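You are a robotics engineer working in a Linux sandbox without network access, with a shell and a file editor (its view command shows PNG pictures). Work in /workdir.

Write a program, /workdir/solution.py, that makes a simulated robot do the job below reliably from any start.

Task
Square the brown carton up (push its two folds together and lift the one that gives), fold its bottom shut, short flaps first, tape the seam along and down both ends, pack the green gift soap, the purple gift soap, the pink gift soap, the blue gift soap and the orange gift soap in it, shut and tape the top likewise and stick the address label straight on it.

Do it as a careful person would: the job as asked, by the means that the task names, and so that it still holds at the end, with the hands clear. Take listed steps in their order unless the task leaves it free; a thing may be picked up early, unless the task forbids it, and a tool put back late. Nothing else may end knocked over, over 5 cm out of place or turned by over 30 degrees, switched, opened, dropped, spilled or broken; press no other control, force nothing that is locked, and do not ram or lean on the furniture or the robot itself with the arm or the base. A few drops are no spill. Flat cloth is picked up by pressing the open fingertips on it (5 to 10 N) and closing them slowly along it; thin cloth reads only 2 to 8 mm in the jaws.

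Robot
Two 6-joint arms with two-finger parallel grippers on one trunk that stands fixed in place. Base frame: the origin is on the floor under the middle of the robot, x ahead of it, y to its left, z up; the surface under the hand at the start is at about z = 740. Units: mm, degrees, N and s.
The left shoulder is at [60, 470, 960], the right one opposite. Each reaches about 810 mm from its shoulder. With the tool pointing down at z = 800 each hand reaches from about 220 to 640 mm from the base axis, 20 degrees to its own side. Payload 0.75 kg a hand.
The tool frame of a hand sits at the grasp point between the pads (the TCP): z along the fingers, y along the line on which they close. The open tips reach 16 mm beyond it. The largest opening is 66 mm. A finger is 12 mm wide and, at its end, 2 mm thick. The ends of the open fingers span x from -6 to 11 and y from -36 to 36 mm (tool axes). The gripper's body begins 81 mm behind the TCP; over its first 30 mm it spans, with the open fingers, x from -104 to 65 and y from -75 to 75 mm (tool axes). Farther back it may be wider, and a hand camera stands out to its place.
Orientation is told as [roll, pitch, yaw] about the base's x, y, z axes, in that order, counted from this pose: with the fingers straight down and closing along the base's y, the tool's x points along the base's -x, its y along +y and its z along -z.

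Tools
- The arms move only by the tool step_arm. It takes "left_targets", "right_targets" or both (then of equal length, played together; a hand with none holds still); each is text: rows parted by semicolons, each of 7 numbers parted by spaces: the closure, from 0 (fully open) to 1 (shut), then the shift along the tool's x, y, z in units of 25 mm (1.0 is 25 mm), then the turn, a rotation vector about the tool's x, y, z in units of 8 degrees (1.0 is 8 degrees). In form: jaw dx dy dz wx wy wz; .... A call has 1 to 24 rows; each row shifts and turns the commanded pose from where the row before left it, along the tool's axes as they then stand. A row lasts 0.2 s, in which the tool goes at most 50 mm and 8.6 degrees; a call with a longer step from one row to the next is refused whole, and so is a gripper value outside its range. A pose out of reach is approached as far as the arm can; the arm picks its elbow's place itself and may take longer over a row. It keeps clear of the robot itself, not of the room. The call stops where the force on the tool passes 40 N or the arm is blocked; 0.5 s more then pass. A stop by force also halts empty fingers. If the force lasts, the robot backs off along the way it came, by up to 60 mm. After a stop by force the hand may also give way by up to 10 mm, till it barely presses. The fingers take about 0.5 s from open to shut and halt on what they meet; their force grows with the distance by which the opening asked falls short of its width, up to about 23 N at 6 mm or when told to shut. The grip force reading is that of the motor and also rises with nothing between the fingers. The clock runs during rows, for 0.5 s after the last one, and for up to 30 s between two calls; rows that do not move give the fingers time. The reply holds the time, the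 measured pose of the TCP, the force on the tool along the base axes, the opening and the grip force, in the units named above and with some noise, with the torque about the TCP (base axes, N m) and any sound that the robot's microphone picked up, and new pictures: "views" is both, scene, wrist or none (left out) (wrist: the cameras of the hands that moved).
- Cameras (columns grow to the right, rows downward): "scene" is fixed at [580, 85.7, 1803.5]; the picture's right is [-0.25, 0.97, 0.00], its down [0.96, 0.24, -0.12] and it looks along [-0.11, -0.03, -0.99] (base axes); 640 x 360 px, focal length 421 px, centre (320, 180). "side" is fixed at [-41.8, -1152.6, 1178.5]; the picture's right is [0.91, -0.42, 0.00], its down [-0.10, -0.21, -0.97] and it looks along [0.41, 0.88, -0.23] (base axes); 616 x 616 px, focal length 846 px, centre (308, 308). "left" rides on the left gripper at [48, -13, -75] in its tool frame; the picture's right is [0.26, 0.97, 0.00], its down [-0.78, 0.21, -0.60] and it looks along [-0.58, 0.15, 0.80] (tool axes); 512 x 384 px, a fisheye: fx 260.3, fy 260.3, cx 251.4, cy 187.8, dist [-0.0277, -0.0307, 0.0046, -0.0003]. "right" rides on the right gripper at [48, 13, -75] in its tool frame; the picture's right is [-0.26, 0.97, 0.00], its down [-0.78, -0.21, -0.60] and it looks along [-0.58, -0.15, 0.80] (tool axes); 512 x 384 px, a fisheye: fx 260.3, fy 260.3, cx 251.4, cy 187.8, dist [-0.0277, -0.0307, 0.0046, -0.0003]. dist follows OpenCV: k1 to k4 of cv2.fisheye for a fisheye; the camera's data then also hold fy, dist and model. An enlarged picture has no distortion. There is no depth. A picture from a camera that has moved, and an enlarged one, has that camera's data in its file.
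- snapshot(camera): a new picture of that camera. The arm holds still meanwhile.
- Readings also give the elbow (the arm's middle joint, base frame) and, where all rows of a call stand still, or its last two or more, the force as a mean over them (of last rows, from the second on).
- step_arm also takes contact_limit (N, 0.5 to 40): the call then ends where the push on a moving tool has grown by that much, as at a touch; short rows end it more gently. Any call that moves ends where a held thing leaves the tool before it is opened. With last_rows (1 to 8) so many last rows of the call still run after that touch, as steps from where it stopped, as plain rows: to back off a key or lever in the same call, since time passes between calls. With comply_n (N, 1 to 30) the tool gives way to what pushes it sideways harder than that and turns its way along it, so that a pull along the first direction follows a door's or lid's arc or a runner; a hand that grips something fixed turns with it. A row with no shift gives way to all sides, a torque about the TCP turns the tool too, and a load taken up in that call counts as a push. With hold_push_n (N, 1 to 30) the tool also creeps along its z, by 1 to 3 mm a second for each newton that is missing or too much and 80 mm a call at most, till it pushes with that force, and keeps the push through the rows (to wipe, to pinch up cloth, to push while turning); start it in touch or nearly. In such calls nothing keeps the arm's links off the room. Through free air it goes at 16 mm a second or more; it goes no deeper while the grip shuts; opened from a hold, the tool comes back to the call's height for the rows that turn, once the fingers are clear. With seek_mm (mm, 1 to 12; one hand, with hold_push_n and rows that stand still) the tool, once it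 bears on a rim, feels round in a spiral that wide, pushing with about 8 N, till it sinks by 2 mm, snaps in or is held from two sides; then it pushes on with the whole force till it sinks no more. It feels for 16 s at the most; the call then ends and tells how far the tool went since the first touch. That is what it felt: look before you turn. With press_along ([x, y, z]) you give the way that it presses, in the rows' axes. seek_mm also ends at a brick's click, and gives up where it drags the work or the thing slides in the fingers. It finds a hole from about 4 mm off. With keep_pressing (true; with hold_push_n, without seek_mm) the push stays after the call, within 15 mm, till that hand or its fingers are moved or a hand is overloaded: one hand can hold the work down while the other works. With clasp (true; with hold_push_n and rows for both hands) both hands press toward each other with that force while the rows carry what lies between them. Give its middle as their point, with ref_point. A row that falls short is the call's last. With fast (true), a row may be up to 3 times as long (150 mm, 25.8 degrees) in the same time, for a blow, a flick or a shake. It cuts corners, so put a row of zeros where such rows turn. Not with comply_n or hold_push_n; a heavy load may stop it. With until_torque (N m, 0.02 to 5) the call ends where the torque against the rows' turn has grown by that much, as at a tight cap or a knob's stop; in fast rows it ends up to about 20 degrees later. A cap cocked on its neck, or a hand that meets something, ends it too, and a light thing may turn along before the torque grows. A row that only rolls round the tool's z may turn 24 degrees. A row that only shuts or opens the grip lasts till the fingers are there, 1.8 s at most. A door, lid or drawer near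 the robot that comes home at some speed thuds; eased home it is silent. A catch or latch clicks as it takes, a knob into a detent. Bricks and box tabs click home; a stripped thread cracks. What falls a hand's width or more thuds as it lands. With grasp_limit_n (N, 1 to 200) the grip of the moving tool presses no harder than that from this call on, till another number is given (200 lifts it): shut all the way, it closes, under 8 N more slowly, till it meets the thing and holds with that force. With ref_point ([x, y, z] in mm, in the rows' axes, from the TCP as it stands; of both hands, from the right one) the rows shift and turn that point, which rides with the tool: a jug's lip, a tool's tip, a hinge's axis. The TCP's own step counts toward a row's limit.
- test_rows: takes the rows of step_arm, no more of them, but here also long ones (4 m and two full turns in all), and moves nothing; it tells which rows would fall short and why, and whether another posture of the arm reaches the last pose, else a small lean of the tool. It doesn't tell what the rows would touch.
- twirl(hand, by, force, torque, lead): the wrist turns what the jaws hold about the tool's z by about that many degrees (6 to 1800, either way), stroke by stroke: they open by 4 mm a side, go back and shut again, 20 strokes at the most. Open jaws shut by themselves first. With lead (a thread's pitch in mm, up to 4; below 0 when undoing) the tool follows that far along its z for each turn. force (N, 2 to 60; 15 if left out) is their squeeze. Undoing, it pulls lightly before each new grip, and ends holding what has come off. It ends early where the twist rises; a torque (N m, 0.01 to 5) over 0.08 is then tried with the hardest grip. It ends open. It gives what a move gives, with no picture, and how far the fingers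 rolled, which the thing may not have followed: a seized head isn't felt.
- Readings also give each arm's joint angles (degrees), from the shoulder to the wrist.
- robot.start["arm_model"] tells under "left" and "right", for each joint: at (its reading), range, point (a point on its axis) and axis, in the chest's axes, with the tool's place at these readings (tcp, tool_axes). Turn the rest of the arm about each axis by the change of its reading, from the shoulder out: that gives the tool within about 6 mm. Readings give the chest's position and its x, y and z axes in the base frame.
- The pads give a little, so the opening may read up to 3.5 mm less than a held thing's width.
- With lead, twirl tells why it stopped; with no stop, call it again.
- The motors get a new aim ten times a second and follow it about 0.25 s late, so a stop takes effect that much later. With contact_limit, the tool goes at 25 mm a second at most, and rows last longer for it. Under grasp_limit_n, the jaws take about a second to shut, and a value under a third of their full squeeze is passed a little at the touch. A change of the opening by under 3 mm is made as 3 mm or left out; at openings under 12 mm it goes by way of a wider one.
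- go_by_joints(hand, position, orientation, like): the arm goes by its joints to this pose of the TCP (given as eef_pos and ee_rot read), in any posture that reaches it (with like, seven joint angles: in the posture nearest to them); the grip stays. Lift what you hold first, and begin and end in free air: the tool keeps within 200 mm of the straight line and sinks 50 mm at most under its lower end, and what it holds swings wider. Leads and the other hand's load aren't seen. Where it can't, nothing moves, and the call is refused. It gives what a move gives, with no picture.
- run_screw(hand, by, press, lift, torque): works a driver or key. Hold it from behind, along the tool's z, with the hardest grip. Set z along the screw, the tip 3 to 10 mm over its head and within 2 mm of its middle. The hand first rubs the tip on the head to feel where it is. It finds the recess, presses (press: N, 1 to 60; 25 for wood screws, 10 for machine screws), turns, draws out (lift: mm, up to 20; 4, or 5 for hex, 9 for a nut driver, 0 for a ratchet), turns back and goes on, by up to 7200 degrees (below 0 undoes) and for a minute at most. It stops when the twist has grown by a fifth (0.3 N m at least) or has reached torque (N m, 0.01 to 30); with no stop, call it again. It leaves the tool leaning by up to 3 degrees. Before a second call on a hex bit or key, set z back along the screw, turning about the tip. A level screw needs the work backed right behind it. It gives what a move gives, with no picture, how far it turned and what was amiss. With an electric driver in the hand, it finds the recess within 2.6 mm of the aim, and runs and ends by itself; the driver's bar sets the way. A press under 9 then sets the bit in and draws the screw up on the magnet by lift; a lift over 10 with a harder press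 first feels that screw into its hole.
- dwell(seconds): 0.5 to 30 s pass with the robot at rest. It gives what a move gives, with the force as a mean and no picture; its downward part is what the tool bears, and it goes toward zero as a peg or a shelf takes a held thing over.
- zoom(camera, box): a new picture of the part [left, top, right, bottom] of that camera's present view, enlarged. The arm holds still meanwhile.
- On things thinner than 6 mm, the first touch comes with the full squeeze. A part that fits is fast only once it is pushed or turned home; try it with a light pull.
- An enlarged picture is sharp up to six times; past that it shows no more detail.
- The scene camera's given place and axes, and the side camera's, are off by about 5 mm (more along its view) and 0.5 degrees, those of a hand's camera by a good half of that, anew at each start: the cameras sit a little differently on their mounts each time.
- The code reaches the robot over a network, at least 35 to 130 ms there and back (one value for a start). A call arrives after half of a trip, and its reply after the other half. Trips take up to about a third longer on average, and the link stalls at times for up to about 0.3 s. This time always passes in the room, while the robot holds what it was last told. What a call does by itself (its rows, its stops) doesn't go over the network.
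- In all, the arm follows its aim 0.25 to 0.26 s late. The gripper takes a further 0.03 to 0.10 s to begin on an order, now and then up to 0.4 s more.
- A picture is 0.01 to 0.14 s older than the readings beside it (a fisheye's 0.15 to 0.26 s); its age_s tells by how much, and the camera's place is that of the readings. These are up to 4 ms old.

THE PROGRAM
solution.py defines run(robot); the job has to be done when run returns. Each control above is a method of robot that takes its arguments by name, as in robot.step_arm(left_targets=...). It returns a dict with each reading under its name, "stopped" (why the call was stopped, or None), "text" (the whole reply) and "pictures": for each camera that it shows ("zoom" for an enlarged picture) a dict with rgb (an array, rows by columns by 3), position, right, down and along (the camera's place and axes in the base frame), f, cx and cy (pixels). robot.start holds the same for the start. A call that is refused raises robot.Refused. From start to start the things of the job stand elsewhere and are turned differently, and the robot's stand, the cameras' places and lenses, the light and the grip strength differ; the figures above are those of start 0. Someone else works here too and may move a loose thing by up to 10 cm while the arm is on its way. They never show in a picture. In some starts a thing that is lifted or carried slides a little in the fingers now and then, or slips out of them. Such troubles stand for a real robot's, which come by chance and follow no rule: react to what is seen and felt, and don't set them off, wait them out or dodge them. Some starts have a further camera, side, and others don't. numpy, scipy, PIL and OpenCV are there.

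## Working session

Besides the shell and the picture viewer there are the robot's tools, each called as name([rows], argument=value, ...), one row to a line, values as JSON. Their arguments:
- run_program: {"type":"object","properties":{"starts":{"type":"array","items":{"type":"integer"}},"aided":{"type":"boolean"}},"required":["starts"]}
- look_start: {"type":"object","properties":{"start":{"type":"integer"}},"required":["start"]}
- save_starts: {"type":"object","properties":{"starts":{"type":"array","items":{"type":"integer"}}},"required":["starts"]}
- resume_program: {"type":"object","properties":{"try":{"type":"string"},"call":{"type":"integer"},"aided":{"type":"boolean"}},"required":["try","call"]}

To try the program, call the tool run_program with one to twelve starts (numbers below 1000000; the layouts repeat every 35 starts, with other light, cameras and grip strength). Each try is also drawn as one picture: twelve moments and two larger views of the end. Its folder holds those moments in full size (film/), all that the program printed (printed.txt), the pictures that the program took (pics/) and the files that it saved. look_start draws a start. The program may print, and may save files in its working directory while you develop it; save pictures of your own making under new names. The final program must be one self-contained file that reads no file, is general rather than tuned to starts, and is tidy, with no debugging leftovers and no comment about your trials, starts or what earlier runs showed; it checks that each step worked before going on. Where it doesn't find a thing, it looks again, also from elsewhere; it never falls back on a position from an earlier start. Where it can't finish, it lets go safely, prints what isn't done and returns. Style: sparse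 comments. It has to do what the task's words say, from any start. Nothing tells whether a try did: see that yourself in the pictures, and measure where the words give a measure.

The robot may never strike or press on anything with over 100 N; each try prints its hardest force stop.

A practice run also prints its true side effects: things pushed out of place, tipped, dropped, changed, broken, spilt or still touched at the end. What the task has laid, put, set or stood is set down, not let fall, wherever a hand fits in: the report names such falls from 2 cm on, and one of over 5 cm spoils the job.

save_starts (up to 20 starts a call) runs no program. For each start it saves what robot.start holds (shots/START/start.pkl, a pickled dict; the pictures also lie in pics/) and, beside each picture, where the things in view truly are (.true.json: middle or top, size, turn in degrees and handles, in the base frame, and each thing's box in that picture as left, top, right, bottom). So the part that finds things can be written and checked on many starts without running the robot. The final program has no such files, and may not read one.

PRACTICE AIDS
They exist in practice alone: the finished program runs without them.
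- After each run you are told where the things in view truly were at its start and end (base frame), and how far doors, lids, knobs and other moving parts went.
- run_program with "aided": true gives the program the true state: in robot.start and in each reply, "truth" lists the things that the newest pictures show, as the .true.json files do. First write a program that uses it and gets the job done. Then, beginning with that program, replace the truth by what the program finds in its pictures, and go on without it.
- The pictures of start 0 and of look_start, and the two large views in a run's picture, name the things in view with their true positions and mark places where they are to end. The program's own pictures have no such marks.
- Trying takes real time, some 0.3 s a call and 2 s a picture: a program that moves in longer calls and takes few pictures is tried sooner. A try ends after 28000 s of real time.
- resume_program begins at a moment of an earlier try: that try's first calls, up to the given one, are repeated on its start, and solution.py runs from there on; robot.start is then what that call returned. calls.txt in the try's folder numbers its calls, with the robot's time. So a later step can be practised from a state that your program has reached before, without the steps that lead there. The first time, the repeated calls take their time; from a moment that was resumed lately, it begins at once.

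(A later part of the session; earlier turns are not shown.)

```bash
cd /workdir && cat f/f_gun.py f/g_job.py
```

```text
# ------------------------------------------------------------------------------------ the tape gun

GUN_IN_HAND = frame(vec(cos(41.5), 0, -sin(41.5)), vec(0, -1, 0))
GUN_GRIP, ROLLER = vec(44, 0, -11), vec(231, -34, 0)        # from the middle of the handle
GUN_FACES = np.array(prism([(-60, -10.5), (69, -10.5), (69, 10.5), (-60, 10.5)], -15, 15)
                     + prism([(128 + 53 * cos(angle), 27 + 53 * sin(angle)) for angle in range(0, 360, 30)], -24, 24)
                     + [[(72, -14, -29), (240, -34, -29), (163, 43, -29), (72, 43, -29)]])
GUN_CARRY = vec(10, 0, 90, 0, 60, -60)
FIRST_END, SEAM, LAST_END = -1, 0, 1
TOUCHING, CLEAR = 12, 28


class Gun:
    """The tape gun in a hand, whose working point is the roller.

    Its long lever makes it nod in the jaws and pries them open; the camera and their gap tell how far.
    The roller has to lie flat, so the gun is brought into reach mostly by turning it in the plane that it
    rolls on. It is kept off the upright, where the hand is too stiff.
    """

    # For each face: the place that is hardest to reach; tilt, lean and swing at ease and when stretched; pushes.
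    FACES = {FIRST_END: (-10, (-51, 0, -1), (-47, 16, -4), (5, 7, 8)),
             SEAM: (-94, (-22, 1, -1), (-16, 6, -10), (5, 7, 8)),
             LAST_END: (-12, (64, 0, 2), (54, 14, 5), (6.5, 8, 9))}

    def __init__(self, arm, eye, box):
        self.arm, self.eye, self.box, self.sounds = arm, eye, box, arm.rig.sounds
        self.snug, self.angles = arm.gap, {}
        self.believe(np.zeros(5))
        for face in self.FACES:
            self.choose_angles(face)

    def believe(self, state):
        """The state is the turn about the tool's y and z, and a shift."""
        self.state, self.axes = state, rot_z(state[1]) @ rot_y(state[0]) @ GUN_IN_HAND
        self.arm.tip = self.axes @ (ROLLER - GUN_GRIP) + state[2:] @ self.arm.rot

    def pried(self):
        return 8.3 * np.sqrt(max(self.arm.gap - self.snug - .15, 0))

    def see(self, face):
        """Find the gun in the hand; give how far the roller is beside the seam's line."""
        def shape(states):
            axes = rot @ Rotation.from_euler("yz", states[:, :2], True).as_matrix() @ GUN_IN_HAND
            return np.einsum("sij,qkj->sqki", axes, GUN_FACES - GUN_GRIP) + (tcp + states[:, 2:])[:, None, None]

        if not 15 < self.arm.gap < 30:
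            raise Trouble("the gun slipped")
        tcp, rot, _ = self.arm.forward(self.arm.q)
        pry, doubt = (self.state[1], 2) if face else (0, self.pried() + 3)
        edges = Edges(self.eye.close_up(tcp + rot @ self.arm.tip / 4, 360), tcp)
        state, score = edges.fit(shape, vec(self.state[0], pry, 0, 0, 0), vec(15, doubt, 4, 4, 0), vec(2, 2, 1, 1, 1))
        if score > .25:
            self.believe(state)
        return abs((self.arm.at - self.box.top) @ self.box.n)

    def pose(self, at, tilt, lean, swing):
        u = self.box.u
        down, back = -UP * cos(tilt) - u * sin(tilt), -u * cos(tilt) + UP * sin(tilt)
        rot = rot_z(swing) @ turn(u, -lean) @ np.column_stack([down, back, np.cross(down, back)])
        return To(at, rot @ self.axes.T, 1, ZERO)

    def on(self, face, along, off=None, push=0):
        """The roller's axle `off` from a face, or as far from it as it is now."""
        box = self.box
        at, out = (box.at(face * (LONG + 2), 0, along), face * box.u) if face else (box.at(along, 0, 0), UP)
        if off is None:
            off = (self.arm.at - at) @ out
            if abs(off - TOUCHING) > 22:
                raise Trouble("the roller has missed the carton")
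        return self.pose(at + out * off, *self.angles[face]).pushing(-push * out)

    def choose_angles(self, face):
        along, easy, stretched, _ = self.FACES[face]
        for angles in np.linspace(easy, stretched, 17):
            self.angles[face] = angles + vec(0, 0, abs(face) * np.clip(self.box.corner - 90, -2, 2))
            if norm(self.arm.wrist(self.on(face, along, TOUCHING))) < REACH:
                break

    def roll(self, *way):
        for waypoint in way:
            self.arm.move(waypoint, speed=25, spin=15)
            if norm(self.arm.lag) > 28:
                raise Trouble("the roller is caught")

    def land(self, face, along, push):
        """Once down, the roller does not slide sideways, so it is lifted to be set right."""
        arm = self.arm
        for _ in range(3):
            if self.see(face) < 7 and arm.row.push.any():
                return
            self.choose_angles(face)
            arm.move(self.on(face, along, CLEAR)._replace(rot=None))
            arm.go(self.on(face, along, CLEAR))
            self.roll(self.on(face, along, TOUCHING))
            for share in (.5, 1, 1, 1):
                arm.move(self.on(face, along, push=push * share), To(), speed=25, spin=15)
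                if face:
                    self.believe(np.r_[self.state[0], face * self.pried(), self.state[2:]])

    def stroke(self, face, first, last, rips):
        """Roll along a face, harder each time, until the tape has been heard to unroll that often."""
        for count, push in enumerate(self.FACES[face][-1]):
            if count:
                self.arm.move(self.on(face, last, CLEAR), self.on(face, first, CLEAR))
            self.sounds.clear()
            self.land(face, first, push)
            self.roll(*(self.on(face, along, push=push) for along in ((first + last) / 2, last)))
            if self.sounds.count("rip") >= rips:
                return True
        return False

    def bring(self):
        way = [self.on(SEAM, -160, 60), self.on(FIRST_END, -40, CLEAR), self.on(LAST_END, -55, CLEAR)]
        self.arm.glide([GUN_CARRY, self.arm.postures(way)[0][1]])
        self.arm.move(self.pose(self.box.at(-150, 0, 0), *self.angles[FIRST_END] + vec(12, 0, 0)),
                      self.on(FIRST_END, -46, CLEAR))

    def over_first_edge(self):
        self.arm.move(self.on(FIRST_END, 0, CLEAR - 6), self.on(FIRST_END, CLEAR + 6, CLEAR - 8),
                      self.on(SEAM, -94, CLEAR + 4), speed=60)

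    def over_last_edge(self):
        self.arm.move(self.on(SEAM, 102, CLEAR + 4))
        self.see(SEAM)
        self.choose_angles(LAST_END)
        self.arm.move(self.pose(self.box.at(118, 0, CLEAR), 25, 4, 0), self.on(LAST_END, 12, CLEAR),
                      self.on(LAST_END, -12, CLEAR), speed=60)

    def cut(self):
        """Tip the blade into the tape, and lift the gun away."""
        arm, pressing = self.arm, self.arm.goal
        self.sounds.clear()
        for tilt in (44, 39, 34):
            if "snap" not in self.sounds:
                self.roll(self.pose(pressing.at, tilt, *self.angles[LAST_END][1:]).pushing(pressing.push))
        arm.shift(self.box.u * 30, speed=30)
        arm.shift(UP * 130)


# ----------------------------------------------------------------------------------------- the job

TRIES = 4


class Job:
    def __init__(self, robot):
        self.rig = Rig(robot)
        self.eye = Eye(self.rig)
        self.left, self.right = self.rig.arms
        self.carton = self.ledge = self.pinch = None

    def steps(self):
        return [("find the things", self.survey), ("square the carton", self.square),
                ("stand it bottom up", self.stand_up), ("fold the bottom's short flaps", self.fold_short_flaps),
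                ("fold the bottom's long flaps", self.fold_long_flaps), ("tape the bottom", self.tape),
                ("turn the carton over", self.turn_over), ("move it to the soaps", lambda: self.drag(self.packing_place, 90)),
                ("spread its flaps", self.splay),
                *((f"pack the {colour} soap", lambda colour=colour: self.pack(colour)) for colour in WRAPPERS),
                ("move it back", lambda: self.drag(self.taping_place, self.taping_angle)), ("fold the top", self.fold_top),
                ("tape the top", self.tape), ("stick the label on", self.stick_label)]

    def attempt(self, step):
        """After trouble: let go, see how the carton has been left, and try again."""
        for failures in range(TRIES):
            try:
                if failures and self.carton:
                    self.look(*self.possible_states(), corner=12, flaps=28)
                return step()
            except Trouble:
                for arm in self.rig.arms:
                    arm.let_go()
                if failures == TRIES - 1:
                    raise

    def possible_states(self):
        box = self.carton
        if box.stance == LYING:
            return [box, *(Carton(LYING, box.top, box.angle, corner) for corner in (2, 25, 50, 75, 95)),
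                    Carton(ON_FLAPS, self.taping_place, self.taping_angle)]
        rolled = [Carton(stance, self.turning_place, 90) for stance in (ON_END, STANDING) if stance != box.stance]
        return [box, *rolled, *(box.folded(short, short, long, long) for short, long in (
            (0, 0), (45, -15), (90, 0), (85, 52), (90, 90)))]

    def look(self, *expected, **freedom):
        """Find the carton in one of the expected states; `freedom` tells how far its folds may differ."""
        def fits(edges):
            for guess in expected:
                for start, shift, swing in ((guess, 20, 10), (guess.fitted(edges, 130, 35)[0], 8, 4)):
                    carton, score = start.fitted(edges, shift, swing, **freedom)
                    yield score * np.interp(norm(carton.top - guess.top), (15, 45), (1, .82)), carton

        def finder(picture):
            score, carton = max(fits(Edges(picture, expected[0].middle)), key=lambda fit: fit[0])
            return carton if score > .2 else None

        expected = expected or [self.carton]
        self.rig.carton = expected[0]
        self.rig.tuck()
        self.carton = self.rig.carton = self.eye.find("the carton", finder, expected[0].middle, 480)
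        return self.carton

    def survey(self):
        for arm in self.rig.arms:
            drawn_in = arm.q + vec(0, -12, 12, 0, 0, 0)
            arm.jump(drawn_in, drawn_in)
        self.rig.tuck()
        self.eye.survey()
        self.label = self.find_label(vec(390, -420, LABEL_TOP), 200)
        self.soaps = self.find_soaps()
        self.right_bound = self.label.at(80, 198)[1]
        self.left_bound = min(soap.at(a, b)[1] for soap in self.soaps.values() for a in (-39, 39) for b in (-25, 25))
        self.look(Carton(LYING, (420, (self.right_bound + self.left_bound) / 2 + 60), 0, 2))
        self.edge, self.rig.card = find_bounds(self.eye.overview(), self.carton)
        self.gun_home = self.find_gun()
        ahead, beside_gun = max(self.edge + 102, 385), self.right_bound + 215
        before_card = np.clip(self.rig.card.middle[0] - 220, max(self.edge + 102, 366), ahead)
        self.taping_place = vec(before_card, max(self.right_bound + 137, -105), TABLE)
        self.taping_angle = bearing(self.taping_place - self.right.shoulder)
        self.turning_place = vec(ahead, max(beside_gun, min(35, self.left_bound - 205)), TABLE)
        self.packing_place = vec(ahead, min(max(beside_gun, 35), self.left_bound - 98), TABLE)

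    def find_label(self, near, span, angle=0):
        return self.eye.find("the label", lambda picture: find_label(picture, near, span, angle), near, 2 * span + 120)

    def find_gun(self):
        near = self.label.at(50, 120, -40)
        return self.eye.find("the tape gun", lambda picture: find_gun(picture, near), near, 380)

    def find_soaps(self):
        """All the soaps, by the colours of their wrappers."""
        def finder(picture):
            soaps = find_soaps(picture, near, 310)
            return len(soaps) == len(WRAPPERS) and (soaps, picture)

        near = vec(490, 350, SOAP_TOP)
        soaps, picture = self.eye.find("one of the soaps", finder, near, 620)
        likenesses = np.array([likeness(picture, soap) for soap in soaps])
        if likenesses.max(axis=1).min() < .1:
            picture = self.eye.from_hand(np.mean([soap.middle for soap in soaps], axis=0))
            likenesses += [likeness(picture, soap) for soap in soaps]
        _, order = linear_sum_assignment(-likenesses.T)
        return {colour: soaps[index] for colour, index in zip(WRAPPERS, order)}

    # ------------------------------------------------------------------------------------ squaring

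    def square(self):
        if self.carton.corner > 72:
            return
        for _ in range(3):
            flat, goal = self.carton, self.squaring_place()
            if flat.corner > 20 or max(norm(flat.at(u, 0, 0) - goal.at(u, 0, 0)) for u in (-260, 110)) < 7:
                break
            self.slide(flat, goal)
            self.look(goal)
        self.pin()
        flat = self.look()
        self.lift_fold(flat)
        if self.look(Carton(LYING, flat.top, flat.angle, 88), flat, corner=20).corner < 72:
            raise Trouble("the carton is not square")

    def squaring_place(self):
        """Clear of the robot's deck, the card, the tape board and, if there is room, the soaps."""
        card, y = self.rig.card, np.clip(self.left_bound - 160, self.right_bound + 290, self.right_bound + 300)
        choices = [Carton(LYING, (x, y), angle, 2) for angle in (0, card.angle / 2, card.angle)
                   for x in np.arange(max(470, self.edge + 140), 420, -3)]
        return min(choices, key=lambda flat: 2 * max(card.ahead(flat.corners).max() + 5, 0)
                   + max(max(326, self.edge + 16) - flat.at(-22, -121, 0)[0], 0))

    def slide(self, flat, goal):
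        """Move the flat carton with a fingertip of each hand pressed on it."""
        def pose(arm, part):
            along = 85 if arm is self.left else -225
            at = flat.at(along, across, 12) * (1 - part) + goal.at(along, across, 12) * part
            return To(at, aim(bearing(at - arm.shoulder), 77), 1)

        across, parts = np.clip(390 - flat.top[0], -35, 35), np.linspace(0, 1, 6)
        for arm in self.rig.arms:
            arm.approach(pose(arm, 0).by(UP * 12), pose(arm, 1), back=UP * 100)
        self.rig.move({arm: [pose(arm, 0).pushing(-6 * UP)] for arm in self.rig.arms}, speed=20)
        self.rig.move({arm: [pose(arm, part) for part in parts[1:]] for arm in self.rig.arms}, speed=40)
        for _ in range(2):
            self.rig.move({arm: [To(arm.goal.at + level(pose(arm, 1).at - arm.at, 0)), To()] for arm in self.rig.arms})
        self.rig.move({arm: [To(arm.at + UP * 8, push=ZERO), To(arm.at + UP * 110)] for arm in self.rig.arms}, speed=70)

    def pin(self):
        """Hold the lowest wall down by the narrow ledge of its flap that the flap above leaves bare."""
        flat, arm, ledge = self.carton, self.left, self.ledge

        def pose(across, z):
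            """As flat as the deck allows, or the rising flaps would meet the hand."""
            poses = [To(flat.at(-22, across, -6 * (across > -118)), aim(flat.angle, dip, 90), 1) for dip in range(41, 66)]
            return To(level(poses[0].at, z), next(filter(arm.clears_deck, poses), poses[-1]).rot, 1)

        if ledge is None:
            arm.approach(pose(-100, TABLE + 23), pose(-125, TABLE + 4), back=UP * 100)
            ledge = arm.feel(22) - 8
            arm.move(pose(-100, ledge + 18), pose(-125, ledge + 18), speed=40)
        else:
            arm.approach(pose(-127, ledge + 18), pose(-115, ledge), back=UP * 150)
        across = -112 if self.ledge is None else -115
        arm.go(pose(-125, ledge + 3), speed=20)
        arm.move(pose(-120, ledge + 3), pose(across, ledge + 3), speed=15, spin=10)
        arm.press(pose(across, ledge), 16)
        if arm.at[2] > ledge + 3:
            raise Trouble("the finger missed the ledge")
        arm.busy, self.ledge = True, ledge

    def lift_fold(self, flat):
        """Hook a finger under the far fold and take it over, well past upright, as it springs back."""
        arm, other = self.right, self.left
        arm.tip = vec(0, -33, 16)

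        def pose(along, up, dip=60):
            return To(flat.at(along, -91, up), frame(aim(flat.angle + 88, dip)[:, 2], UP), 0)

        def over(angle):
            radius, dip = np.interp(angle, (90, 110), (146, 138)), np.interp(angle, (90, 135), (60, 46))
            return pose(-110 - radius * cos(angle), 2 + radius * sin(angle), dip)

        arm.approach(pose(-266, 14), over(90), over(140), back=UP * 120)
        height, pinning = arm.feel(22) - TABLE + 1.5, other.force[2]
        arm.go(pose(-266, height + 4), pose(-266, height), speed=15)
        arm.move(pose(-255, height), To(push=3 * flat.u), speed=15)
        for angle in np.linspace(12, 138, 10):
            arm.move(over(angle - 7), over(angle), speed=40)
            if other.force[2] < pinning - 10:
                raise Trouble("the carton has slipped from under the finger")
        self.rig.wait(12)
        arm.move(*(over(angle).pushing(ZERO) for angle in np.arange(128, 75, -10)), speed=70)
        arm.shift(UP * 70 - flat.u * 20)
        other.shift(UP * 25 - flat.n * 4, UP * 80 - flat.n * 30)
        arm.empty()
        other.busy = False

    def stand_up(self):
        """Take the lying carton by its upper flap and stand it at the taping place, bottom up."""
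        tube, arm = self.carton, self.left
        if tube.stance != LYING:
            return
        goal = Carton(ON_FLAPS, self.taping_place, self.taping_angle)
        arm.tip = ZERO
        grip = To(level(tube.middle, TABLE + 152) + tube.u * 55 - tube.n * 98, aim(tube.angle - 22, 0, 90), 0)
        carried = [tube.tumbled(tube.middle + (goal.top - tube.middle) * t ** 2,
                                rot_z((goal.angle - tube.angle) * t ** 2) @ turn(tube.u, 90 * t), 24)(grip).shut()
                   for t in np.linspace(0, 1, 13)]
        back = -grip.rot[:, 2]
        arm.approach(grip.by(back * 50 + UP * 26), grip, *carried, back=UP * 60)
        arm.go(grip.by(back * 28 + UP * 22), grip.by(back * 12 + UP * 4), grip, speed=50)
        arm.grip(1, rows=5)
        if not 1 < arm.gap < 8:
            raise Trouble("the flap is not in the jaws")
        arm.load = .09
        arm.go(*carried)
        arm.move(carried[-1].by(-UP * 24), speed=20)
        arm.empty()
        arm.grip(.4)
        arm.shift(UP * 75)
        self.look(goal, corner=12, flaps=6)

    # ------------------------------------------------------------------------- folding the bottom

    def fold_short_flaps(self):
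        """Both at once, so that the light carton stays put, and far past level, as they spring back."""
        box = self.carton
        across = max(20, (norm((box.top - self.right.shoulder)[:2]) - 500) / 3)

        def pose(arm, angle, off=3):
            inward, length = arm.side * box.u, np.interp(angle, (40, 100, 150), (52, 44, 40))
            at = box.at(-arm.side * 111, across, -6) + flap_point(inward, angle, length, off)
            if arm is self.right:
                slant = tan(15) * box.n + tan(np.interp(angle, (0, 80, 150), (3, 8, 0))) * inward
            else:
                slant = tan(10) * box.n + tan(np.interp(angle, (0, 90, 150), (25, 20, 2))) * inward
            return To(at, frame(slant - UP, box.u), 1)

        angles = np.linspace(0, 150, 11)
        for arm in self.rig.arms:
            arm.approach(pose(arm, 0, 30), pose(arm, 60), pose(arm, 150), back=UP * 55 - box.u * arm.side * 20)
        self.rig.follow({arm: [pose(arm, angle) for angle in angles] for arm in self.rig.arms})
        self.rig.wait(6)
        self.rig.move({arm: [pose(arm, angle).pushing(ZERO) for angle in (140, 120, 100, 80, 60)]
                       + [pose(arm, 60).by(UP * 80 - box.u * arm.side * 15)] for arm in self.rig.arms})
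        if self.look(box.folded(90, 90, 0, 0), corner=6, flaps=(40, 40, 8, 8)).flaps[:2].min() < 62:
            raise Trouble("a short flap stands up")

    def on_long_flap(self, arm, angle, along=20, off=3):
        box, length = self.carton, np.interp(angle, (30, 85), (58, 48))
        at = box.at(along, -arm.side * SHORT, -2) + flap_point(arm.side * box.n, angle, length, off)
        return To(at, aim(box.angle + (30 if arm is self.right else 225), 38), 1)

    def fold_long_flaps(self):
        box, pose = self.carton, self.on_long_flap
        for arm in self.rig.arms:
            arm.approach(pose(arm, 0, off=25), pose(arm, 85), back=UP * 70 - arm.side * (box.n + box.u) * 20)
        self.rig.follow({arm: [pose(arm, angle) for angle in np.linspace(-5, 85, 9)[1:]] for arm in self.rig.arms})
        self.leave_long_flaps()

    def leave_long_flaps(self):
        """After a while, so that they take a set."""
        box, pose = self.carton, self.on_long_flap
        self.rig.wait(5)
        self.rig.move({arm: [pose(arm, angle).pushing(ZERO) for angle in (80, 60, 40)]
                       + [pose(arm, 40).by(UP * 55 - arm.side * (box.n + box.u) * 25)] for arm in self.rig.arms})
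        if self.look(box.folded(85, 85, 52, 52), flaps=(0, 0, 25, 25)).flaps[2:].min() < 35:
            raise Trouble("a long flap stands up")

    def brace(self):
        """Where the left hand holds the shut carton, beside the seam."""
        return To(self.carton.at(10, 58, 0), aim(self.carton.angle + 215, 48), 1)

    # -------------------------------------------------------------------------------------- taping

    def tape(self):
        """What one strip has left bare gets another strip over it."""
        ends = set()
        for _ in range(3):
            gun = self.find_gun()
            self.hold_shut()
            try:
                self.take_gun(gun)
                self.run_tape(ends)
            finally:
                self.put_gun()
            box = self.look(self.carton.folded(90, 90, 90, 90))
            if len(ends) == 2 and taped_part(self.eye.close_up(box.top, 300), box) > .93:
                return
        raise Trouble("the tape does not cover the seam and its ends")

    def hold_shut(self):
        box, arm = self.carton, self.left

        def pose(up):
            return To(box.at(92, 0, up), aim(box.angle - 90, 48), 0)

        arm.approach(pose(70), pose(0), back=UP * 20)
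        self.rig.follow({arm: [pose(up) for up in (45, 30, 15, 5)]}, tries=2)
        arm.move(pose(0).pushing(-18 * UP))
        arm.busy = True
        if arm.at[2] > box.top[2] + 14:
            raise Trouble("the flaps do not go down")

    def take_gun(self, gun):
        """A light grip lets the gun's head sink until its handle bears on the hand; then the grip tightens."""
        arm = self.right
        arm.tip = ZERO
        grip = To(gun.at(44, 0, -7), turn(heading(gun.angle), -6) @ aim(gun.angle, 72, 180), .4)
        arm.approach(grip.by(UP * 70), grip, back=UP * 70)
        seen = refined(self.eye.glance(arm), gun, HANDLE, 12, 3)
        if not seen:
            raise Trouble("the gun's handle is not under the hand")
        grip, gun = gun.carrying(grip, seen), seen
        arm.go(grip.by(UP * 43), speed=50)
        arm.lower(grip)
        self.rig.trim(arm)
        arm.grip(1, rows=8, grasp_limit_n=12)
        if not 15 < arm.gap < 27:
            raise Trouble("the gun's handle is not in the jaws")
        arm.load = .4
        arm.move(*(To(gun.at(226 - 182 * cos(angle), 0, 182 * sin(angle) - 7)) for angle in (12, 24, 36)), speed=60)
        arm.shift(UP * 15, speed=60)
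        arm.grip(1, rows=5, grasp_limit_n=200)
        arm.shift(UP * 80)
        if not 15 < arm.gap < 27:
            raise Trouble("the gun slipped")
        arm.busy = True

    def run_tape(self, ends):
        """Up one end, along the seam and down the other end; `ends` gathers those that have taken the tape."""
        box, other, brace = self.carton, self.left, self.brace()
        gun = Gun(self.right, self.eye, box)
        gun.bring()
        if gun.stroke(FIRST_END, -46, -2, 0 if FIRST_END in ends else 2):
            ends.add(FIRST_END)
        gun.over_first_edge()
        if not gun.stroke(SEAM, -94, 30, 4):
            raise Trouble("the tape does not stick to the flaps")
        other.move(To(push=ZERO), To(box.at(105, 20, 45)), To(jaw=1))
        other.glide([other.posture(brace.by(box.u * 40 + box.n * 12 + UP * 45), brace)])
        other.go(brace.by(UP * 20))
        other.move(brace.pushing(-20 * UP), speed=30)
        gun.stroke(SEAM, 30, 102, 2)
        gun.over_last_edge()
        if gun.stroke(LAST_END, -12, -60, 0 if LAST_END in ends else 2):
            ends.add(LAST_END)
        gun.cut()
        self.rig.move({other: [brace.by(UP * 40).pushing(ZERO), brace.by(UP * 130 + box.u * 60 + box.n * 40)],
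                       self.right: [gun.pose(box.at(0, 0, 90), 0, 5, 0)]})
        other.busy = False

    def put_gun(self):
        arm, home = self.right, self.gun_home
        if not (arm.busy and arm.gap > 15):
            return
        if self.left.busy:
            arm.shift(UP * 170)
            self.left.let_go()
        arm.tip = ZERO

        def pose(angle):
            return To(home.at(220 - 180 * cos(angle), 12, 182 * sin(angle) - 8), aim(home.angle, 72, 180))

        arm.glide([GUN_CARRY, arm.postures([pose(0).by(UP * 220), pose(0)])[0][1]])
        arm.go(pose(31).by(UP * 25))
        arm.move(pose(31), pose(27), speed=30)
        arm.grip(1, grasp_limit_n=9)
        arm.load = .2
        arm.move(*map(pose, (21, 14, 7, 0)), speed=30)
        arm.load = 0
        arm.grip(.45, rows=4, grasp_limit_n=200)
        arm.shift(UP * 30 - arm.rot[:, 2] * 60, UP * 80)
        arm.empty()
        arm.busy = False
```

```bash
cd /workdir && cat f/h_job.py f/i_run.py; cat dev/over.py dev/log.py dev/ed.py
```

```text
    # ----------------------------------------------------------------------------- turning it over

    def turn_over(self):
        if self.carton.stance == ON_FLAPS:
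            self.clasp(Carton(ON_END, self.turning_place, 90), self.carton.middle - self.carton.u * 15, 0)
        if self.carton.stance == ON_END:
            self.clasp(Carton(STANDING, self.turning_place, 90), self.carton.middle - self.carton.u * 24, 90)

    def clasp(self, goal, middle, roll):
        """Roll the carton by a quarter turn between the right hand's open tips and the left hand's shut ones."""
        box = self.carton

        def pose(arm, part, gap=None, back=0):
            swing = (goal.angle - box.angle) * part
            at = middle - arm.side * box.n * (78 + back)
            way = To(at, turn(box.n, roll) @ aim(box.angle, 13), 0)
            if gap is not None:
                way = box.tumbled(box.top + (goal.top - box.top) * part, rot_z(swing) @ turn(box.n, -90 * part), gap)(way)
            if arm is self.right:
                return way
            square = box.angle + swing + 180
            return To(way.at, aim(square + np.clip(wrap(bearing(way.at - arm.shoulder) - square), -25, 25), 13), 1)

        def carry(arm):
            steps = [(0, None)] + [(part, 22) for part in np.linspace(0, 1, 13)] + [(1, -1)]
            return [pose(arm, part, gap).pushing(7 * arm.side * heading(box.angle + (goal.angle - box.angle) * part))
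                    for part, gap in steps]

        for arm in self.rig.arms:
            arm.approach(pose(arm, 0, back=40), *carry(arm), back=UP * 90)
        self.rig.move({arm: [pose(arm, 0, back=10)] for arm in self.rig.arms})
        self.rig.trim(*self.rig.arms)
        self.rig.move({arm: carry(arm)[:1] for arm in self.rig.arms}, speed=25)
        self.rig.move({arm: carry(arm)[1:] for arm in self.rig.arms}, speed=55, spin=20)
        self.rig.move({arm: [pose(arm, 1, -1, 3).pushing(ZERO), pose(arm, 1, 5, 22)] for arm in self.rig.arms}, speed=40)
        self.rig.move({arm: [pose(arm, 1, 110, 40)] for arm in self.rig.arms})
        self.look(goal, corner=4, flaps=8)

    def drag(self, place, angle):
        """Slide the open carton by its near short flap."""
        box, arm = self.carton, self.left
        goal = box.moved(place, angle)
        if norm(goal.top - box.top) < 12 and abs(goal.angle - box.angle) < 5:
            return
        arm.tip = ZERO
        way = [To(box.at(LONG, 0, 36) * (1 - t) + goal.at(LONG, 0, 36) * t,
                  aim(box.angle + (goal.angle - box.angle) * t + 180, 80)) for t in np.linspace(0, 1, 7)]
        arm.approach(way[0].by(UP * 75).shut(.35), *way, back=UP * 20)
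        arm.go(way[0])
        arm.grip(1, rows=4, grasp_limit_n=200)
        if not 1 < arm.gap < 8:
            raise Trouble("the flap is not in the jaws")
        arm.move(*way[1:], speed=50, spin=15)
        self.rig.follow({arm: way[-1:]}, tolerance=2.5)
        arm.move(To(jaw=.35, push=ZERO), To(), To())
        arm.shift(UP * 80)
        arm.empty()
        self.look(goal, flaps=10)

    def splay(self):
        """Break in the creases of the long flaps, which are too stiff to fold without shifting the carton."""
        box = self.carton

        def pose(arm, stage, length=44):
            out = np.interp(stage, range(4), (0, 62, -20, 10) if arm is self.left else (0, 58, 30, 30))
            swing = turn(box.u, -arm.side * out)
            return To(box.at(42 + arm.side * 33, -arm.side * SHORT, -2) + swing @ UP * length, swing @ aim(box.angle - 90, 88))

        def bend(first, last):
            self.rig.move({arm: [pose(arm, stage) for stage in np.linspace(first, last, 9)[1:]]
                           for arm in self.rig.arms}, spin=20)

        for arm in self.rig.arms:
            arm.tip = ZERO
            arm.approach(pose(arm, 0, 115).shut(.3), *(pose(arm, stage / 2) for stage in range(5)), back=UP * 20)
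        self.rig.move({arm: [pose(arm, 0)] for arm in self.rig.arms})
        self.rig.trim(*self.rig.arms)
        self.rig.move({arm: [To(jaw=1)] * 4 for arm in self.rig.arms}, grasp_limit_n=200)
        if not all(1 < arm.gap < 8 for arm in self.rig.arms):
            raise Trouble("a flap is not in the jaws")
        for stage in range(3):
            bend(stage, stage + 1)
            self.rig.wait(2 if stage < 2 else .5)
        self.rig.move({arm: [To(jaw=.45)] * 3 + [pose(arm, 3, 115)] for arm in self.rig.arms})
        for arm in self.rig.arms:
            arm.shift(UP * 40)
            arm.empty()
        self.look(box.folded(0, 0, -10, -32), flaps=(8, 8, 20, 20))

    # ------------------------------------------------------------------------------------- packing

    def pack(self, colour):
        box, arm = self.carton, self.left
        along, lean, rise = SLOTS[colour]

        def above(z, dip=75):
            return To(level(box.at(along, -22, 0), z), turn(box.n, lean) @ aim(box.angle + 180, dip))

        way = [above(955, 60), above(892, 73), above(830 + rise)]
        grip, dip = self.take_soap(colour, way)
        try:
            arm.move(grip.by(UP * 45).shut(), grip.by(UP * 175).shut(), way[0], speed=150)
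            self.rig.trim(arm)
            arm.move(*way[1:])
            arm.move(above(753 + rise + 29 * cos(lean) + 25 * sin(abs(lean)) + 39 * sin(75 - dip)), speed=50)
        except Trouble:
            if 43 < arm.gap < 55:
                arm.move(To(level(arm.at, 955)), grip.by(UP * 175).shut(), grip.by(UP * 30).shut())
            raise
        if not 43 < arm.gap < 55:
            raise Trouble(f"the {colour} soap slipped")
        arm.grip(.11)
        arm.load = 0
        arm.move(To(arm.goal.at - arm.rot[:, 2] * 20), *way[1::-1])
        arm.empty()
        del self.soaps[colour]
        self.look(flaps=8)

    def take_soap(self, colour, way):
        arm, soap = self.left, self.find_soap(colour)
        arm.tip = ZERO
        grip, dip = self.soap_grip(soap, way)
        arm.approach(grip.by(UP * 62), grip, grip.by(UP * 175), *way, back=UP * 53)
        picture = self.eye.glance(arm)
        seen = refined(picture, soap, SOAP, 14, 12)
        if not seen:
            raise Trouble(f"the {colour} soap is not under the hand")
        grip = soap.carrying(grip, seen)
        arm.go(grip.by(UP * 24), speed=60)
        arm.lower(grip)
        arm.grip(1, rows=6, grasp_limit_n=12)
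        if not 43 < arm.gap < 55:
            raise Trouble(f"the {colour} soap is not in the jaws")
        arm.load = .11
        return grip, dip

    def find_soap(self, colour):
        """The soap that lies nearest to where this one was seen last."""
        def finder(picture):
            others = [soap.middle for name, soap in self.soaps.items() if name != colour]
            soaps = [soap for soap in find_soaps(picture, near, 150)
                     if all(norm(soap.middle - other) > 12 for other in others)]
            return min(soaps, key=lambda soap: norm(soap.middle - near), default=None)

        near = self.soaps[colour].middle
        self.rig.tuck()
        self.soaps[colour] = self.eye.find(f"the {colour} soap", finder, near, 320)
        return self.soaps[colour]

    def soap_grip(self, soap, way):
        """The most upright grip across the soap that the arm can reach and carry on from."""
        def pose(azimuth, dip, side):
            return To(soap.at(0, 0, -2), aim(azimuth, dip) @ turn(vec(1, 0, 0), side), 0)

        def cost(choice):
            grip = pose(*choice)
            return 10 * max(norm(arm.wrist(grip)) - REACH, 0) - choice[1] + 2 * abs(choice[2]) + 15 * grip.rot[1, 2]

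        arm = self.left
        for choice in sorted(product((soap.angle, soap.angle + 180), (75, 68, 62, 56), (0, 8, -8, 15, -15, 22, -22)),
                             key=cost):
            grip = pose(*choice)
            if any(least > 8 for least, _ in arm.postures([grip.by(UP * 115), grip, grip.by(UP * 175), *way])):
                return grip, choice[1]
        raise Trouble("a soap is out of reach")

    # ---------------------------------------------------------------------------- folding the top

    def fold_top(self):
        """The soaps stop the short flaps at level, so they have to be held until a long flap is over them."""
        box, left, right, pose = self.carton, self.left, self.right, self.on_long_flap
        if box.flaps[2] < 25:
            self.hold_short_flaps()
            left.approach(pose(left, -32, 50, 22), pose(left, 85, 50), back=UP * 70)
            self.rig.follow({left: [pose(left, angle, 50) for angle in np.linspace(-30, 72, 8)]})
            right.shift(right.rot[:, 2] * -40, UP * 110 - box.n * 40)
            right.empty()
        else:
            left.approach(pose(left, 35, 50, 15), pose(left, 85, 50), back=UP * 70)
        self.rig.follow({left: [pose(left, 72, 50), pose(left, 86, 50)]})
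        left.move(self.brace().by(UP * 3).pushing(-3 * UP), self.brace().pushing(-16 * UP), speed=60)
        right.approach(pose(right, -32, off=22), pose(right, 85), back=UP * 70 - box.u * 20)
        self.rig.follow({right: [pose(right, angle) for angle in np.linspace(-30, 86, 9)]})
        self.leave_long_flaps()

    def hold_short_flaps(self):
        """Each hand folds one in; then the right hand's open fingers wedge between the two."""
        box, left, right = self.carton, self.left, self.right

        def pose(arm, angle):
            length = np.interp(angle, (40, 100), (48, 56 if arm is right else 38))
            at = (box.at(-arm.side * LONG, -10, -6)
                  + flap_point(arm.side * box.u, max(angle, 0), length, np.interp(angle, (-20, 0, 90), (25, 8, 2))))
            if arm is left:
                return To(at, aim(box.angle - 90, 47), 1)
            return To(at, frame(tan(15) * box.n - UP, box.u), 0)

        right.tip = vec(0, -33, 16)
        for arm in self.rig.arms:
            arm.approach(pose(arm, -20), pose(arm, 50), pose(arm, 100), back=UP * 80)
        self.rig.follow({arm: [pose(arm, angle) for angle in np.linspace(0, 100, 7)] for arm in self.rig.arms})
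        self.rig.follow({right: [To(box.at(along, -10, -18)) for along in (-44, -34)]}, tolerance=3)
        right.move(To(box.at(-34, -10, -26), push=-14 * UP))
        left.shift(box.u * 55 + UP * 55, box.n * 30 + UP * 60)

    # ----------------------------------------------------------------------------------- labelling

    def stick_label(self):
        untouched = self.pinch is None
        if untouched or not self.label_at(self.label_place()):
            if untouched or self.label_at(self.label):
                self.take_label()
            self.lay_label()
        self.press_label()

    def label_place(self, up=1):
        return Thing(self.carton.at(0, LABEL_ACROSS, up), self.carton.angle - 90)

    def label_at(self, place):
        return find_label(self.eye.close_up(place.middle, 260), place.middle, 70, place.angle)

    def take_label(self):
        """Pinch the corner that juts out over the feeder, and peel the label off."""
        label, arm = self.find_label(self.label.middle, 120), self.right
        arm.empty()
        arm.tip = ZERO
        for azimuth in range(75, 100, 5):
            grip = To(label.at(*LABEL_GRIP, 2), frame(aim(label.angle + azimuth, 14)[:, 2], UP), .65)
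            if arm.clears_deck(grip.by(-50 * grip.rot[:, 2])):
                break
        arm.approach(grip.by(-50 * grip.rot[:, 2]), grip, back=UP * 130)
        arm.go(grip, speed=40)
        arm.grip(1, rows=5, grasp_limit_n=200)
        self.label, self.pinch = label, grip.shut()
        arm.held = np.array([(label.at(a, b) - grip.at) @ grip.rot for a in (-57, 57) for b in (-38, 38)])
        arm.shift(UP * 20, UP * 50 - heading(label.angle) * 10, speed=30)
        arm.shift(UP * 100)

    def lay_label(self):
        """Lay it beside the seam, far end first, and hold that end down while the jaws let go."""
        box, arm, other, above = self.carton, self.right, self.left, self.label_place(47)
        arm.tip = ZERO
        hover = self.label.carrying(self.pinch, above)
        hover = hover._replace(rot=turn(box.n, -10) @ hover.rot)
        pin = To(box.at(-25, LABEL_ACROSS, 0), aim(bearing(box.top - other.shoulder) - 4, 46), 1)
        other.travel(pin.by(UP * 100 + box.n * 120), pin)
        arm.approach(hover, hover.by(-UP * 35), back=UP * 95)
        held = refined(self.eye.close_up(box.top, 300), above, drooping_label(hover.at[2]), 20, 15)
        if not held:
            raise Trouble("the label is not in the jaws")
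        laid = held.carrying(arm.pose(arm.q), self.label_place(12))
        arm.go(laid.by(UP * 20), laid, speed=30)
        other.go(pin.by(UP * 30))
        other.move(pin.pushing(-8 * UP), speed=30)
        arm.grip(.85)
        arm.shift(-36 * box.n, speed=25)
        arm.grip(1)
        other.shift(UP * 40, UP * 50 + box.n * 110)
        arm.shift(UP * 110)
        self.look()
        if not self.label_at(self.label_place()):
            raise Trouble("the label has not stayed on the carton")

    def press_label(self):
        box, arm, place = self.carton, self.right, self.label_place()
        arm.empty()
        label = self.find_label(place.middle, 70, place.angle)
        dabs = [To(label.at(along, across), aim(box.angle, 72), 1) for along, across in (
            (0, 0), (0, 26), (-44, 26), (-44, 0), (-44, -24), (0, -24), (44, -24), (44, 0), (44, 26))]
        arm.approach(dabs[0].by(UP * 15), *dabs, back=UP * 90)
        for dab in dabs:
            arm.move(dab.by(UP * 10), dab.pushing(-7 * UP), To(), dab.by(UP * 10).pushing(ZERO), speed=50)
        arm.shift(UP * 90)
        self.look()
        if abs(self.find_label(label.middle, 70, label.angle).angle - self.label_place().angle) > 8:
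            raise Trouble("the label is askew")


def flap_point(inward, angle, length, off):
    """From a flap's hinge to a point `off` outside its face, when it is folded in by `angle`."""
    return length * (inward * sin(angle) + UP * cos(angle)) + off * (UP * sin(angle) - inward * cos(angle))


SLOTS = dict(zip(WRAPPERS, ((-52, -20, 0), (52, 20, 0), (0, 0, 0), (-50, -18, 30), (50, 18, 30))))
LABEL_GRIP, LABEL_ACROSS = (-49, -24), -32


def run(robot):
    job = Job(robot)
    steps = job.steps()
    for index, (_, step) in enumerate(steps):
        try:
            job.attempt(step)
        except Trouble as trouble:
            with suppress(Trouble):
                job.rig.tuck()
            print(f"Stopped, as {trouble}. Not done:", "; ".join(name for name, _ in steps[index:]))
            return
    print("The carton is packed, taped and labelled.")
# ---- development overlay (not part of the final program)
import pickle as _pk, os as _os, json as _js, time as _tm, traceback as _tb
np.set_printoptions(precision=1, suppress=True, linewidth=170)
class Dev:
    r=None; n=0; truth={}; t=0; t0=_tm.time(); tag=''; meta=None
_LOG=open('log.txt','w',buffering=1); import builtins as _bi
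def print(*a): _bi.print(*a,file=_LOG)
_call=Rig.call
def _logged(self,tool,**k):
    Dev.n+=1; f=getattr(self.robot,tool)
    class P:
        Refused=self.robot.Refused
        def __getattr__(s,name):
            def g(**kw):
                r=f(**kw); Dev.t=r.get('time_s',Dev.t); Dev.r=r if 'left_force' in r else Dev.r
                for t in r.get('truth',None) or []: Dev.truth[t['name'].replace('brown carton ','')]=dict(t,t=Dev.t,n=Dev.n)
                for cam,p in (r.get('pictures') or {}).items():
                    _os.makedirs('shot',exist_ok=True)
                    _pk.dump(dict({a:b for a,b in p.items() if a!='rgb'},png=cv2.imencode('.png',p['rgb'][...,::-1])[1],camera=kw.get('camera'),truth=r.get('truth'),tag=Dev.tag,meta=Dev.meta),open(f'shot/{Dev.n:04d}.pkl','wb'))
                for ln in r['text'].split('\n'):
                    if tool!='test_rows' and any(w in ln for w in('short by','heard')): print(f'#{Dev.n} NOTE',ln[:150])
                if r['stopped']: print(f'#{Dev.n} STOP',r['stopped'][:130])
                return r
            return g
    robot=self.robot; self.robot=P()
    try: return _call(self,tool,**k)
    finally: self.robot=robot
Rig.call=_logged

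# ---- development logging
import io as _io, sys as _sys
def fresh(k,age=1): t=Dev.truth.get(k); return t if t and Dev.n-t['n']<age else None
def true_middle():
    for a,b in (('brown carton','back wall'),('left wall','right wall')):
        if fresh(a,4) and fresh(b,4):
            p,q=vec(*Dev.truth[a]['centre']),vec(*Dev.truth[b]['centre']); return (p+q)/2,p-q,a[0]
    return None,None,None
def hinges():
    K=('right wall','right bottom flap','left bottom flap','front bottom flap','back bottom flap','right top flap','left top flap','front top flap','back top flap')
    v=[f"{Dev.truth[k]['now']:.0f}" if fresh(k,4) else '?' for k in K]; return f"w{v[0]} b[{' '.join(v[1:5])}] t[{' '.join(v[5:])}]"
def say(*a): print(f'#{Dev.n}',*a)
_look=Job.look
def look(s,*expected,**k):
    Dev.tag='look '+Dev.step; e=expected[0] if expected else s.carton; Dev.meta=dict(stance=e.stance,state=e.state,freedom=k,error=s.eye.error)
    c=_look(s,*expected,**k); m,d,w=true_middle(); Dev.meta=None; Dev.tag=Dev.step; err=''
    if m is not None:
        Dev.off=m-c.middle; err=f'true-est {Dev.off}'
        if abs(d[2])<20 and norm(d)>100 and c.stance!=LYING: err+=f' {wrap(bearing(d)-c.angle,90):.0f}'
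    say('look',c.stance[:6],c.state.round().astype(int),'moved',(c.state-e.state)[:3].round().astype(int),err,hinges()); return c
Job.look=look
def peek(job,point,span):
    "a picture for me only"
    side=job.rig.robot_pictures.get('side')
    if side is None: return job.eye.zoom(point,span)
    p=Picture(side); h=min(span*p.scale(point)/2,308); m=np.clip(p.pixel(point),h,616-h); job.rig.call('zoom',camera='side',box=[int(v) for v in (*m-h,*m+h)])
def true_gun(arm):
    g=fresh('red tape gun')
    if not g: return None,None
    hp=vec(*g['handles'][0]); d=vec(*g['centre'])-hp; G0=arm.rot@GUN_IN_HAND
    def f(r):
        G=turn(r)@G0; return np.r_[G@vec(93.5,17.5,0)-d,2*(acos(G[2,2])-g['tilt']),.03*r]
    G=turn(least_squares(f,ZERO+.01).x)@G0
    return hp+G@vec(232.5,-33,0),G
_move=Arm.move
def move(s,*w,**k):
    _move(s,*w,**k)
    if Dev.zs is not None: Dev.zs.append('%.1f/%.0f'%(s.at[2]-740,Dev.r[s.name+'_force'][2]))
    if _sys._getframe(1).f_code.co_name=='lift_fold' and k.get('speed')==40: Dev.lift.append('%.0f/%.1f/%.0f,%.0f'%(s.rig.left.force[2],s.rig.left.at[2]-740,s.lag[1],s.lag[2]))
    if Dev.gun and s.tip is ROLLER:
        j=Dev.job; b=j.carton; peek(j,s.at+UP*40,380); X,G=true_gun(s); f=lambda v:vec(v@b.u,v@b.n,v[2])
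        say('gun goal',f(s.goal.at-b.top).round(),'read',f(s.at-b.top).round(),'F%.0f g%.1f'%(norm(s.row.push),s.gap),*(() if X is None else ('true',f(X-Dev.off*vec(1,1,0)-b.top).round(),'tool',((X-Dev.off*vec(1,1,0)-s.at)@s.rot).round(),'tilt %.0f lean %.0f swing %.0f'%(atan(-f(G[:,0])[0],-G[2,0]),acos(G[2,2])-90,wrap(bearing(G[:,2])-b.angle+180)))))
Arm.move=move
_feel=Arm.feel
def feel(s,*a,**k):
    Dev.zs=[]
    try: x=_feel(s,*a,**k); return x
    finally: say('felt',s.name,' '.join(Dev.zs)); Dev.zs=None
Dev.zs=None
Arm.feel=feel
_grip=Arm.grip
def grip(s,jaw,*a,**k):
    _grip(s,jaw,*a,**k)
    if jaw==1: say('gap',s.gap,'N',Dev.r[s.name+'_finger_force'],'lag',s.lag)
Arm.grip=grip
_follow=Rig.follow
def follow(s,ways,**k):
    n=Dev.n; _follow(s,ways,**k); b=s.carton; f=lambda v:vec(v@b.u,v@b.n,v[2]).round()
    if Dev.peek: peek(Dev.job,b.top+UP*30,420)
    say('followed',Dev.n-n,*[f'{a.name[0]} at {f(a.at-b.top)} lag {f(a.lag)} push {f(a.row.push)}' for a in ways],*([hinges()] if Dev.peek else []))
Rig.follow=follow
def traced(name):
    f=getattr(Job,name)
    def g(s,*a,**k):
        r=f(s,*a,**k); say('end',name,*[f'{x.name[0]}z{x.at[2]:.0f}' for x in s.rig.arms if x.busy]); return r
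    setattr(Job,name,g)
for _n in 'pin hold_shut take_gun put_gun'.split(): traced(_n)
class _P(_pk.Pickler):
    def persistent_id(s,o):
        if o is Dev.robot: return 'robot'
        if isinstance(o,type) and globals().get(o.__name__) is o and o.__module__==Job.__module__: return o.__name__
class _U(_pk.Unpickler):
    def persistent_load(s,i): return Dev.robot if i=='robot' else globals()[i]
Dev.peek=False; Dev.step=''; Dev.gun=True; Dev.off=ZERO
def drive(robot,resume=None,last=99,peeks=False):
    "resume=(run folder, step index)"
    Dev.robot=robot; first=0; Dev.peek=peeks
    if resume:
        import glob
        first=resume[1]; Dev.n,Dev.off,job=_U(open(glob.glob(f"/workdir/runs/{resume[0]}_start{_os.getcwd().split('_start')[1]}/ck{first}.pkl")[0],'rb')).load()
        for a in job.rig.arms: a.read(robot.start)
        job.carton=job.rig.carton
    else:
        job=Job(robot); job.rig.robot_pictures=robot.start['pictures']
    Dev.job=job
    for i,(name,step) in list(enumerate(job.steps()))[first:last+1]:
        _P(open(f'ck{i}.pkl','wb')).dump((Dev.n,Dev.off,job)); Dev.step=Dev.tag=name; say('==',i,name,f't{Dev.t:.0f} real{_tm.time()-Dev.t0:.0f}')
        def told():
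            try: return step()
            except Trouble as e:
                say('TROUBLE',str(e)[:150],[f'{f.name}:{f.lineno}' for f in _tb.extract_tb(e.__traceback__)[1:5]],*[f'{a.name[0]}{a.at.round()} gap{a.gap}' for a in job.rig.arms])
                try: peek(job,job.carton.middle,600); job.eye.overview(); say(hinges())
                except Exception: pass
                raise
        try: job.attempt(told)
        except Exception as e:
            say('FAILED',repr(e),[f'{f.name}:{f.lineno}' for f in _tb.extract_tb(e.__traceback__)[1:6]])
            try: peek(job,job.carton.middle,600); job.eye.overview(); say(hinges())
            except Exception: pass
            return
        if i==0: say('zero',job.left.zero,job.right.zero,'bounds',round(job.edge),round(job.right_bound),round(job.left_bound),job.rig.card,'n',len(job.eye.sights))
    say('DONE',f't{Dev.t:.0f} real{_tm.time()-Dev.t0:.0f}')


_refined=refined
def refined(picture,thing,shape,*a):
    r=_refined(picture,thing,shape,*a)
    if picture.place[2]<1300 and len(a)==2 and a[0]>10: say('glance',None if r is None else ((r.middle-thing.middle)[:2].round(),round(r.angle-thing.angle)))
    return r
_tp=taped_part
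def taped_part(*a): r=_tp(*a); say('taped %.2f'%r); return r
_rt=Job.run_tape
def run_tape(s,ends): _rt(s,ends); say('ends',ends)
Job.run_tape=run_tape
_fl=find_label
def find_label(picture,near,*a):
    r=_fl(picture,near,*a); say('label',r and ((r.middle-near)[:2].round(),round(r.angle-(a[1] if len(a)>1 else 0),1))); return r

_lf=Job.lift_fold
def lift_fold_(s,f):
    Dev.lift=['dip%.0f %.0f/%.1f'%(acos(s.left.rot[2,2])-90,s.left.force[2],s.left.at[2]-740)]
    try: _lf(s,f)
    finally: say('lift',*Dev.lift)
Job.lift_fold=lift_fold_
import os; os.chdir('/workdir')
def sub(f,a,b,n=1):
    if '/' not in f: f=[ 'f/'+x for x in sorted(os.listdir('f')) if x.startswith(f) and x.endswith('.py')][0]
    s=open(f).read(); assert s.count(a)>=1,(f,a)
    assert n!=1 or s.count(a)==1,('many',f,a)
    open(f,'w').write(s.replace(a,b))
def cut(f,a,b,new):
    "replace from a up to (not including) b"
    f=[ 'f/'+x for x in sorted(os.listdir('f')) if x.startswith(f) and x.endswith('.py')][0]
    s=open(f).read(); i=s.index(a); j=s.index(b,i+1) if b else len(s); open(f,'w').write(s[:i]+new+s[j:])
```

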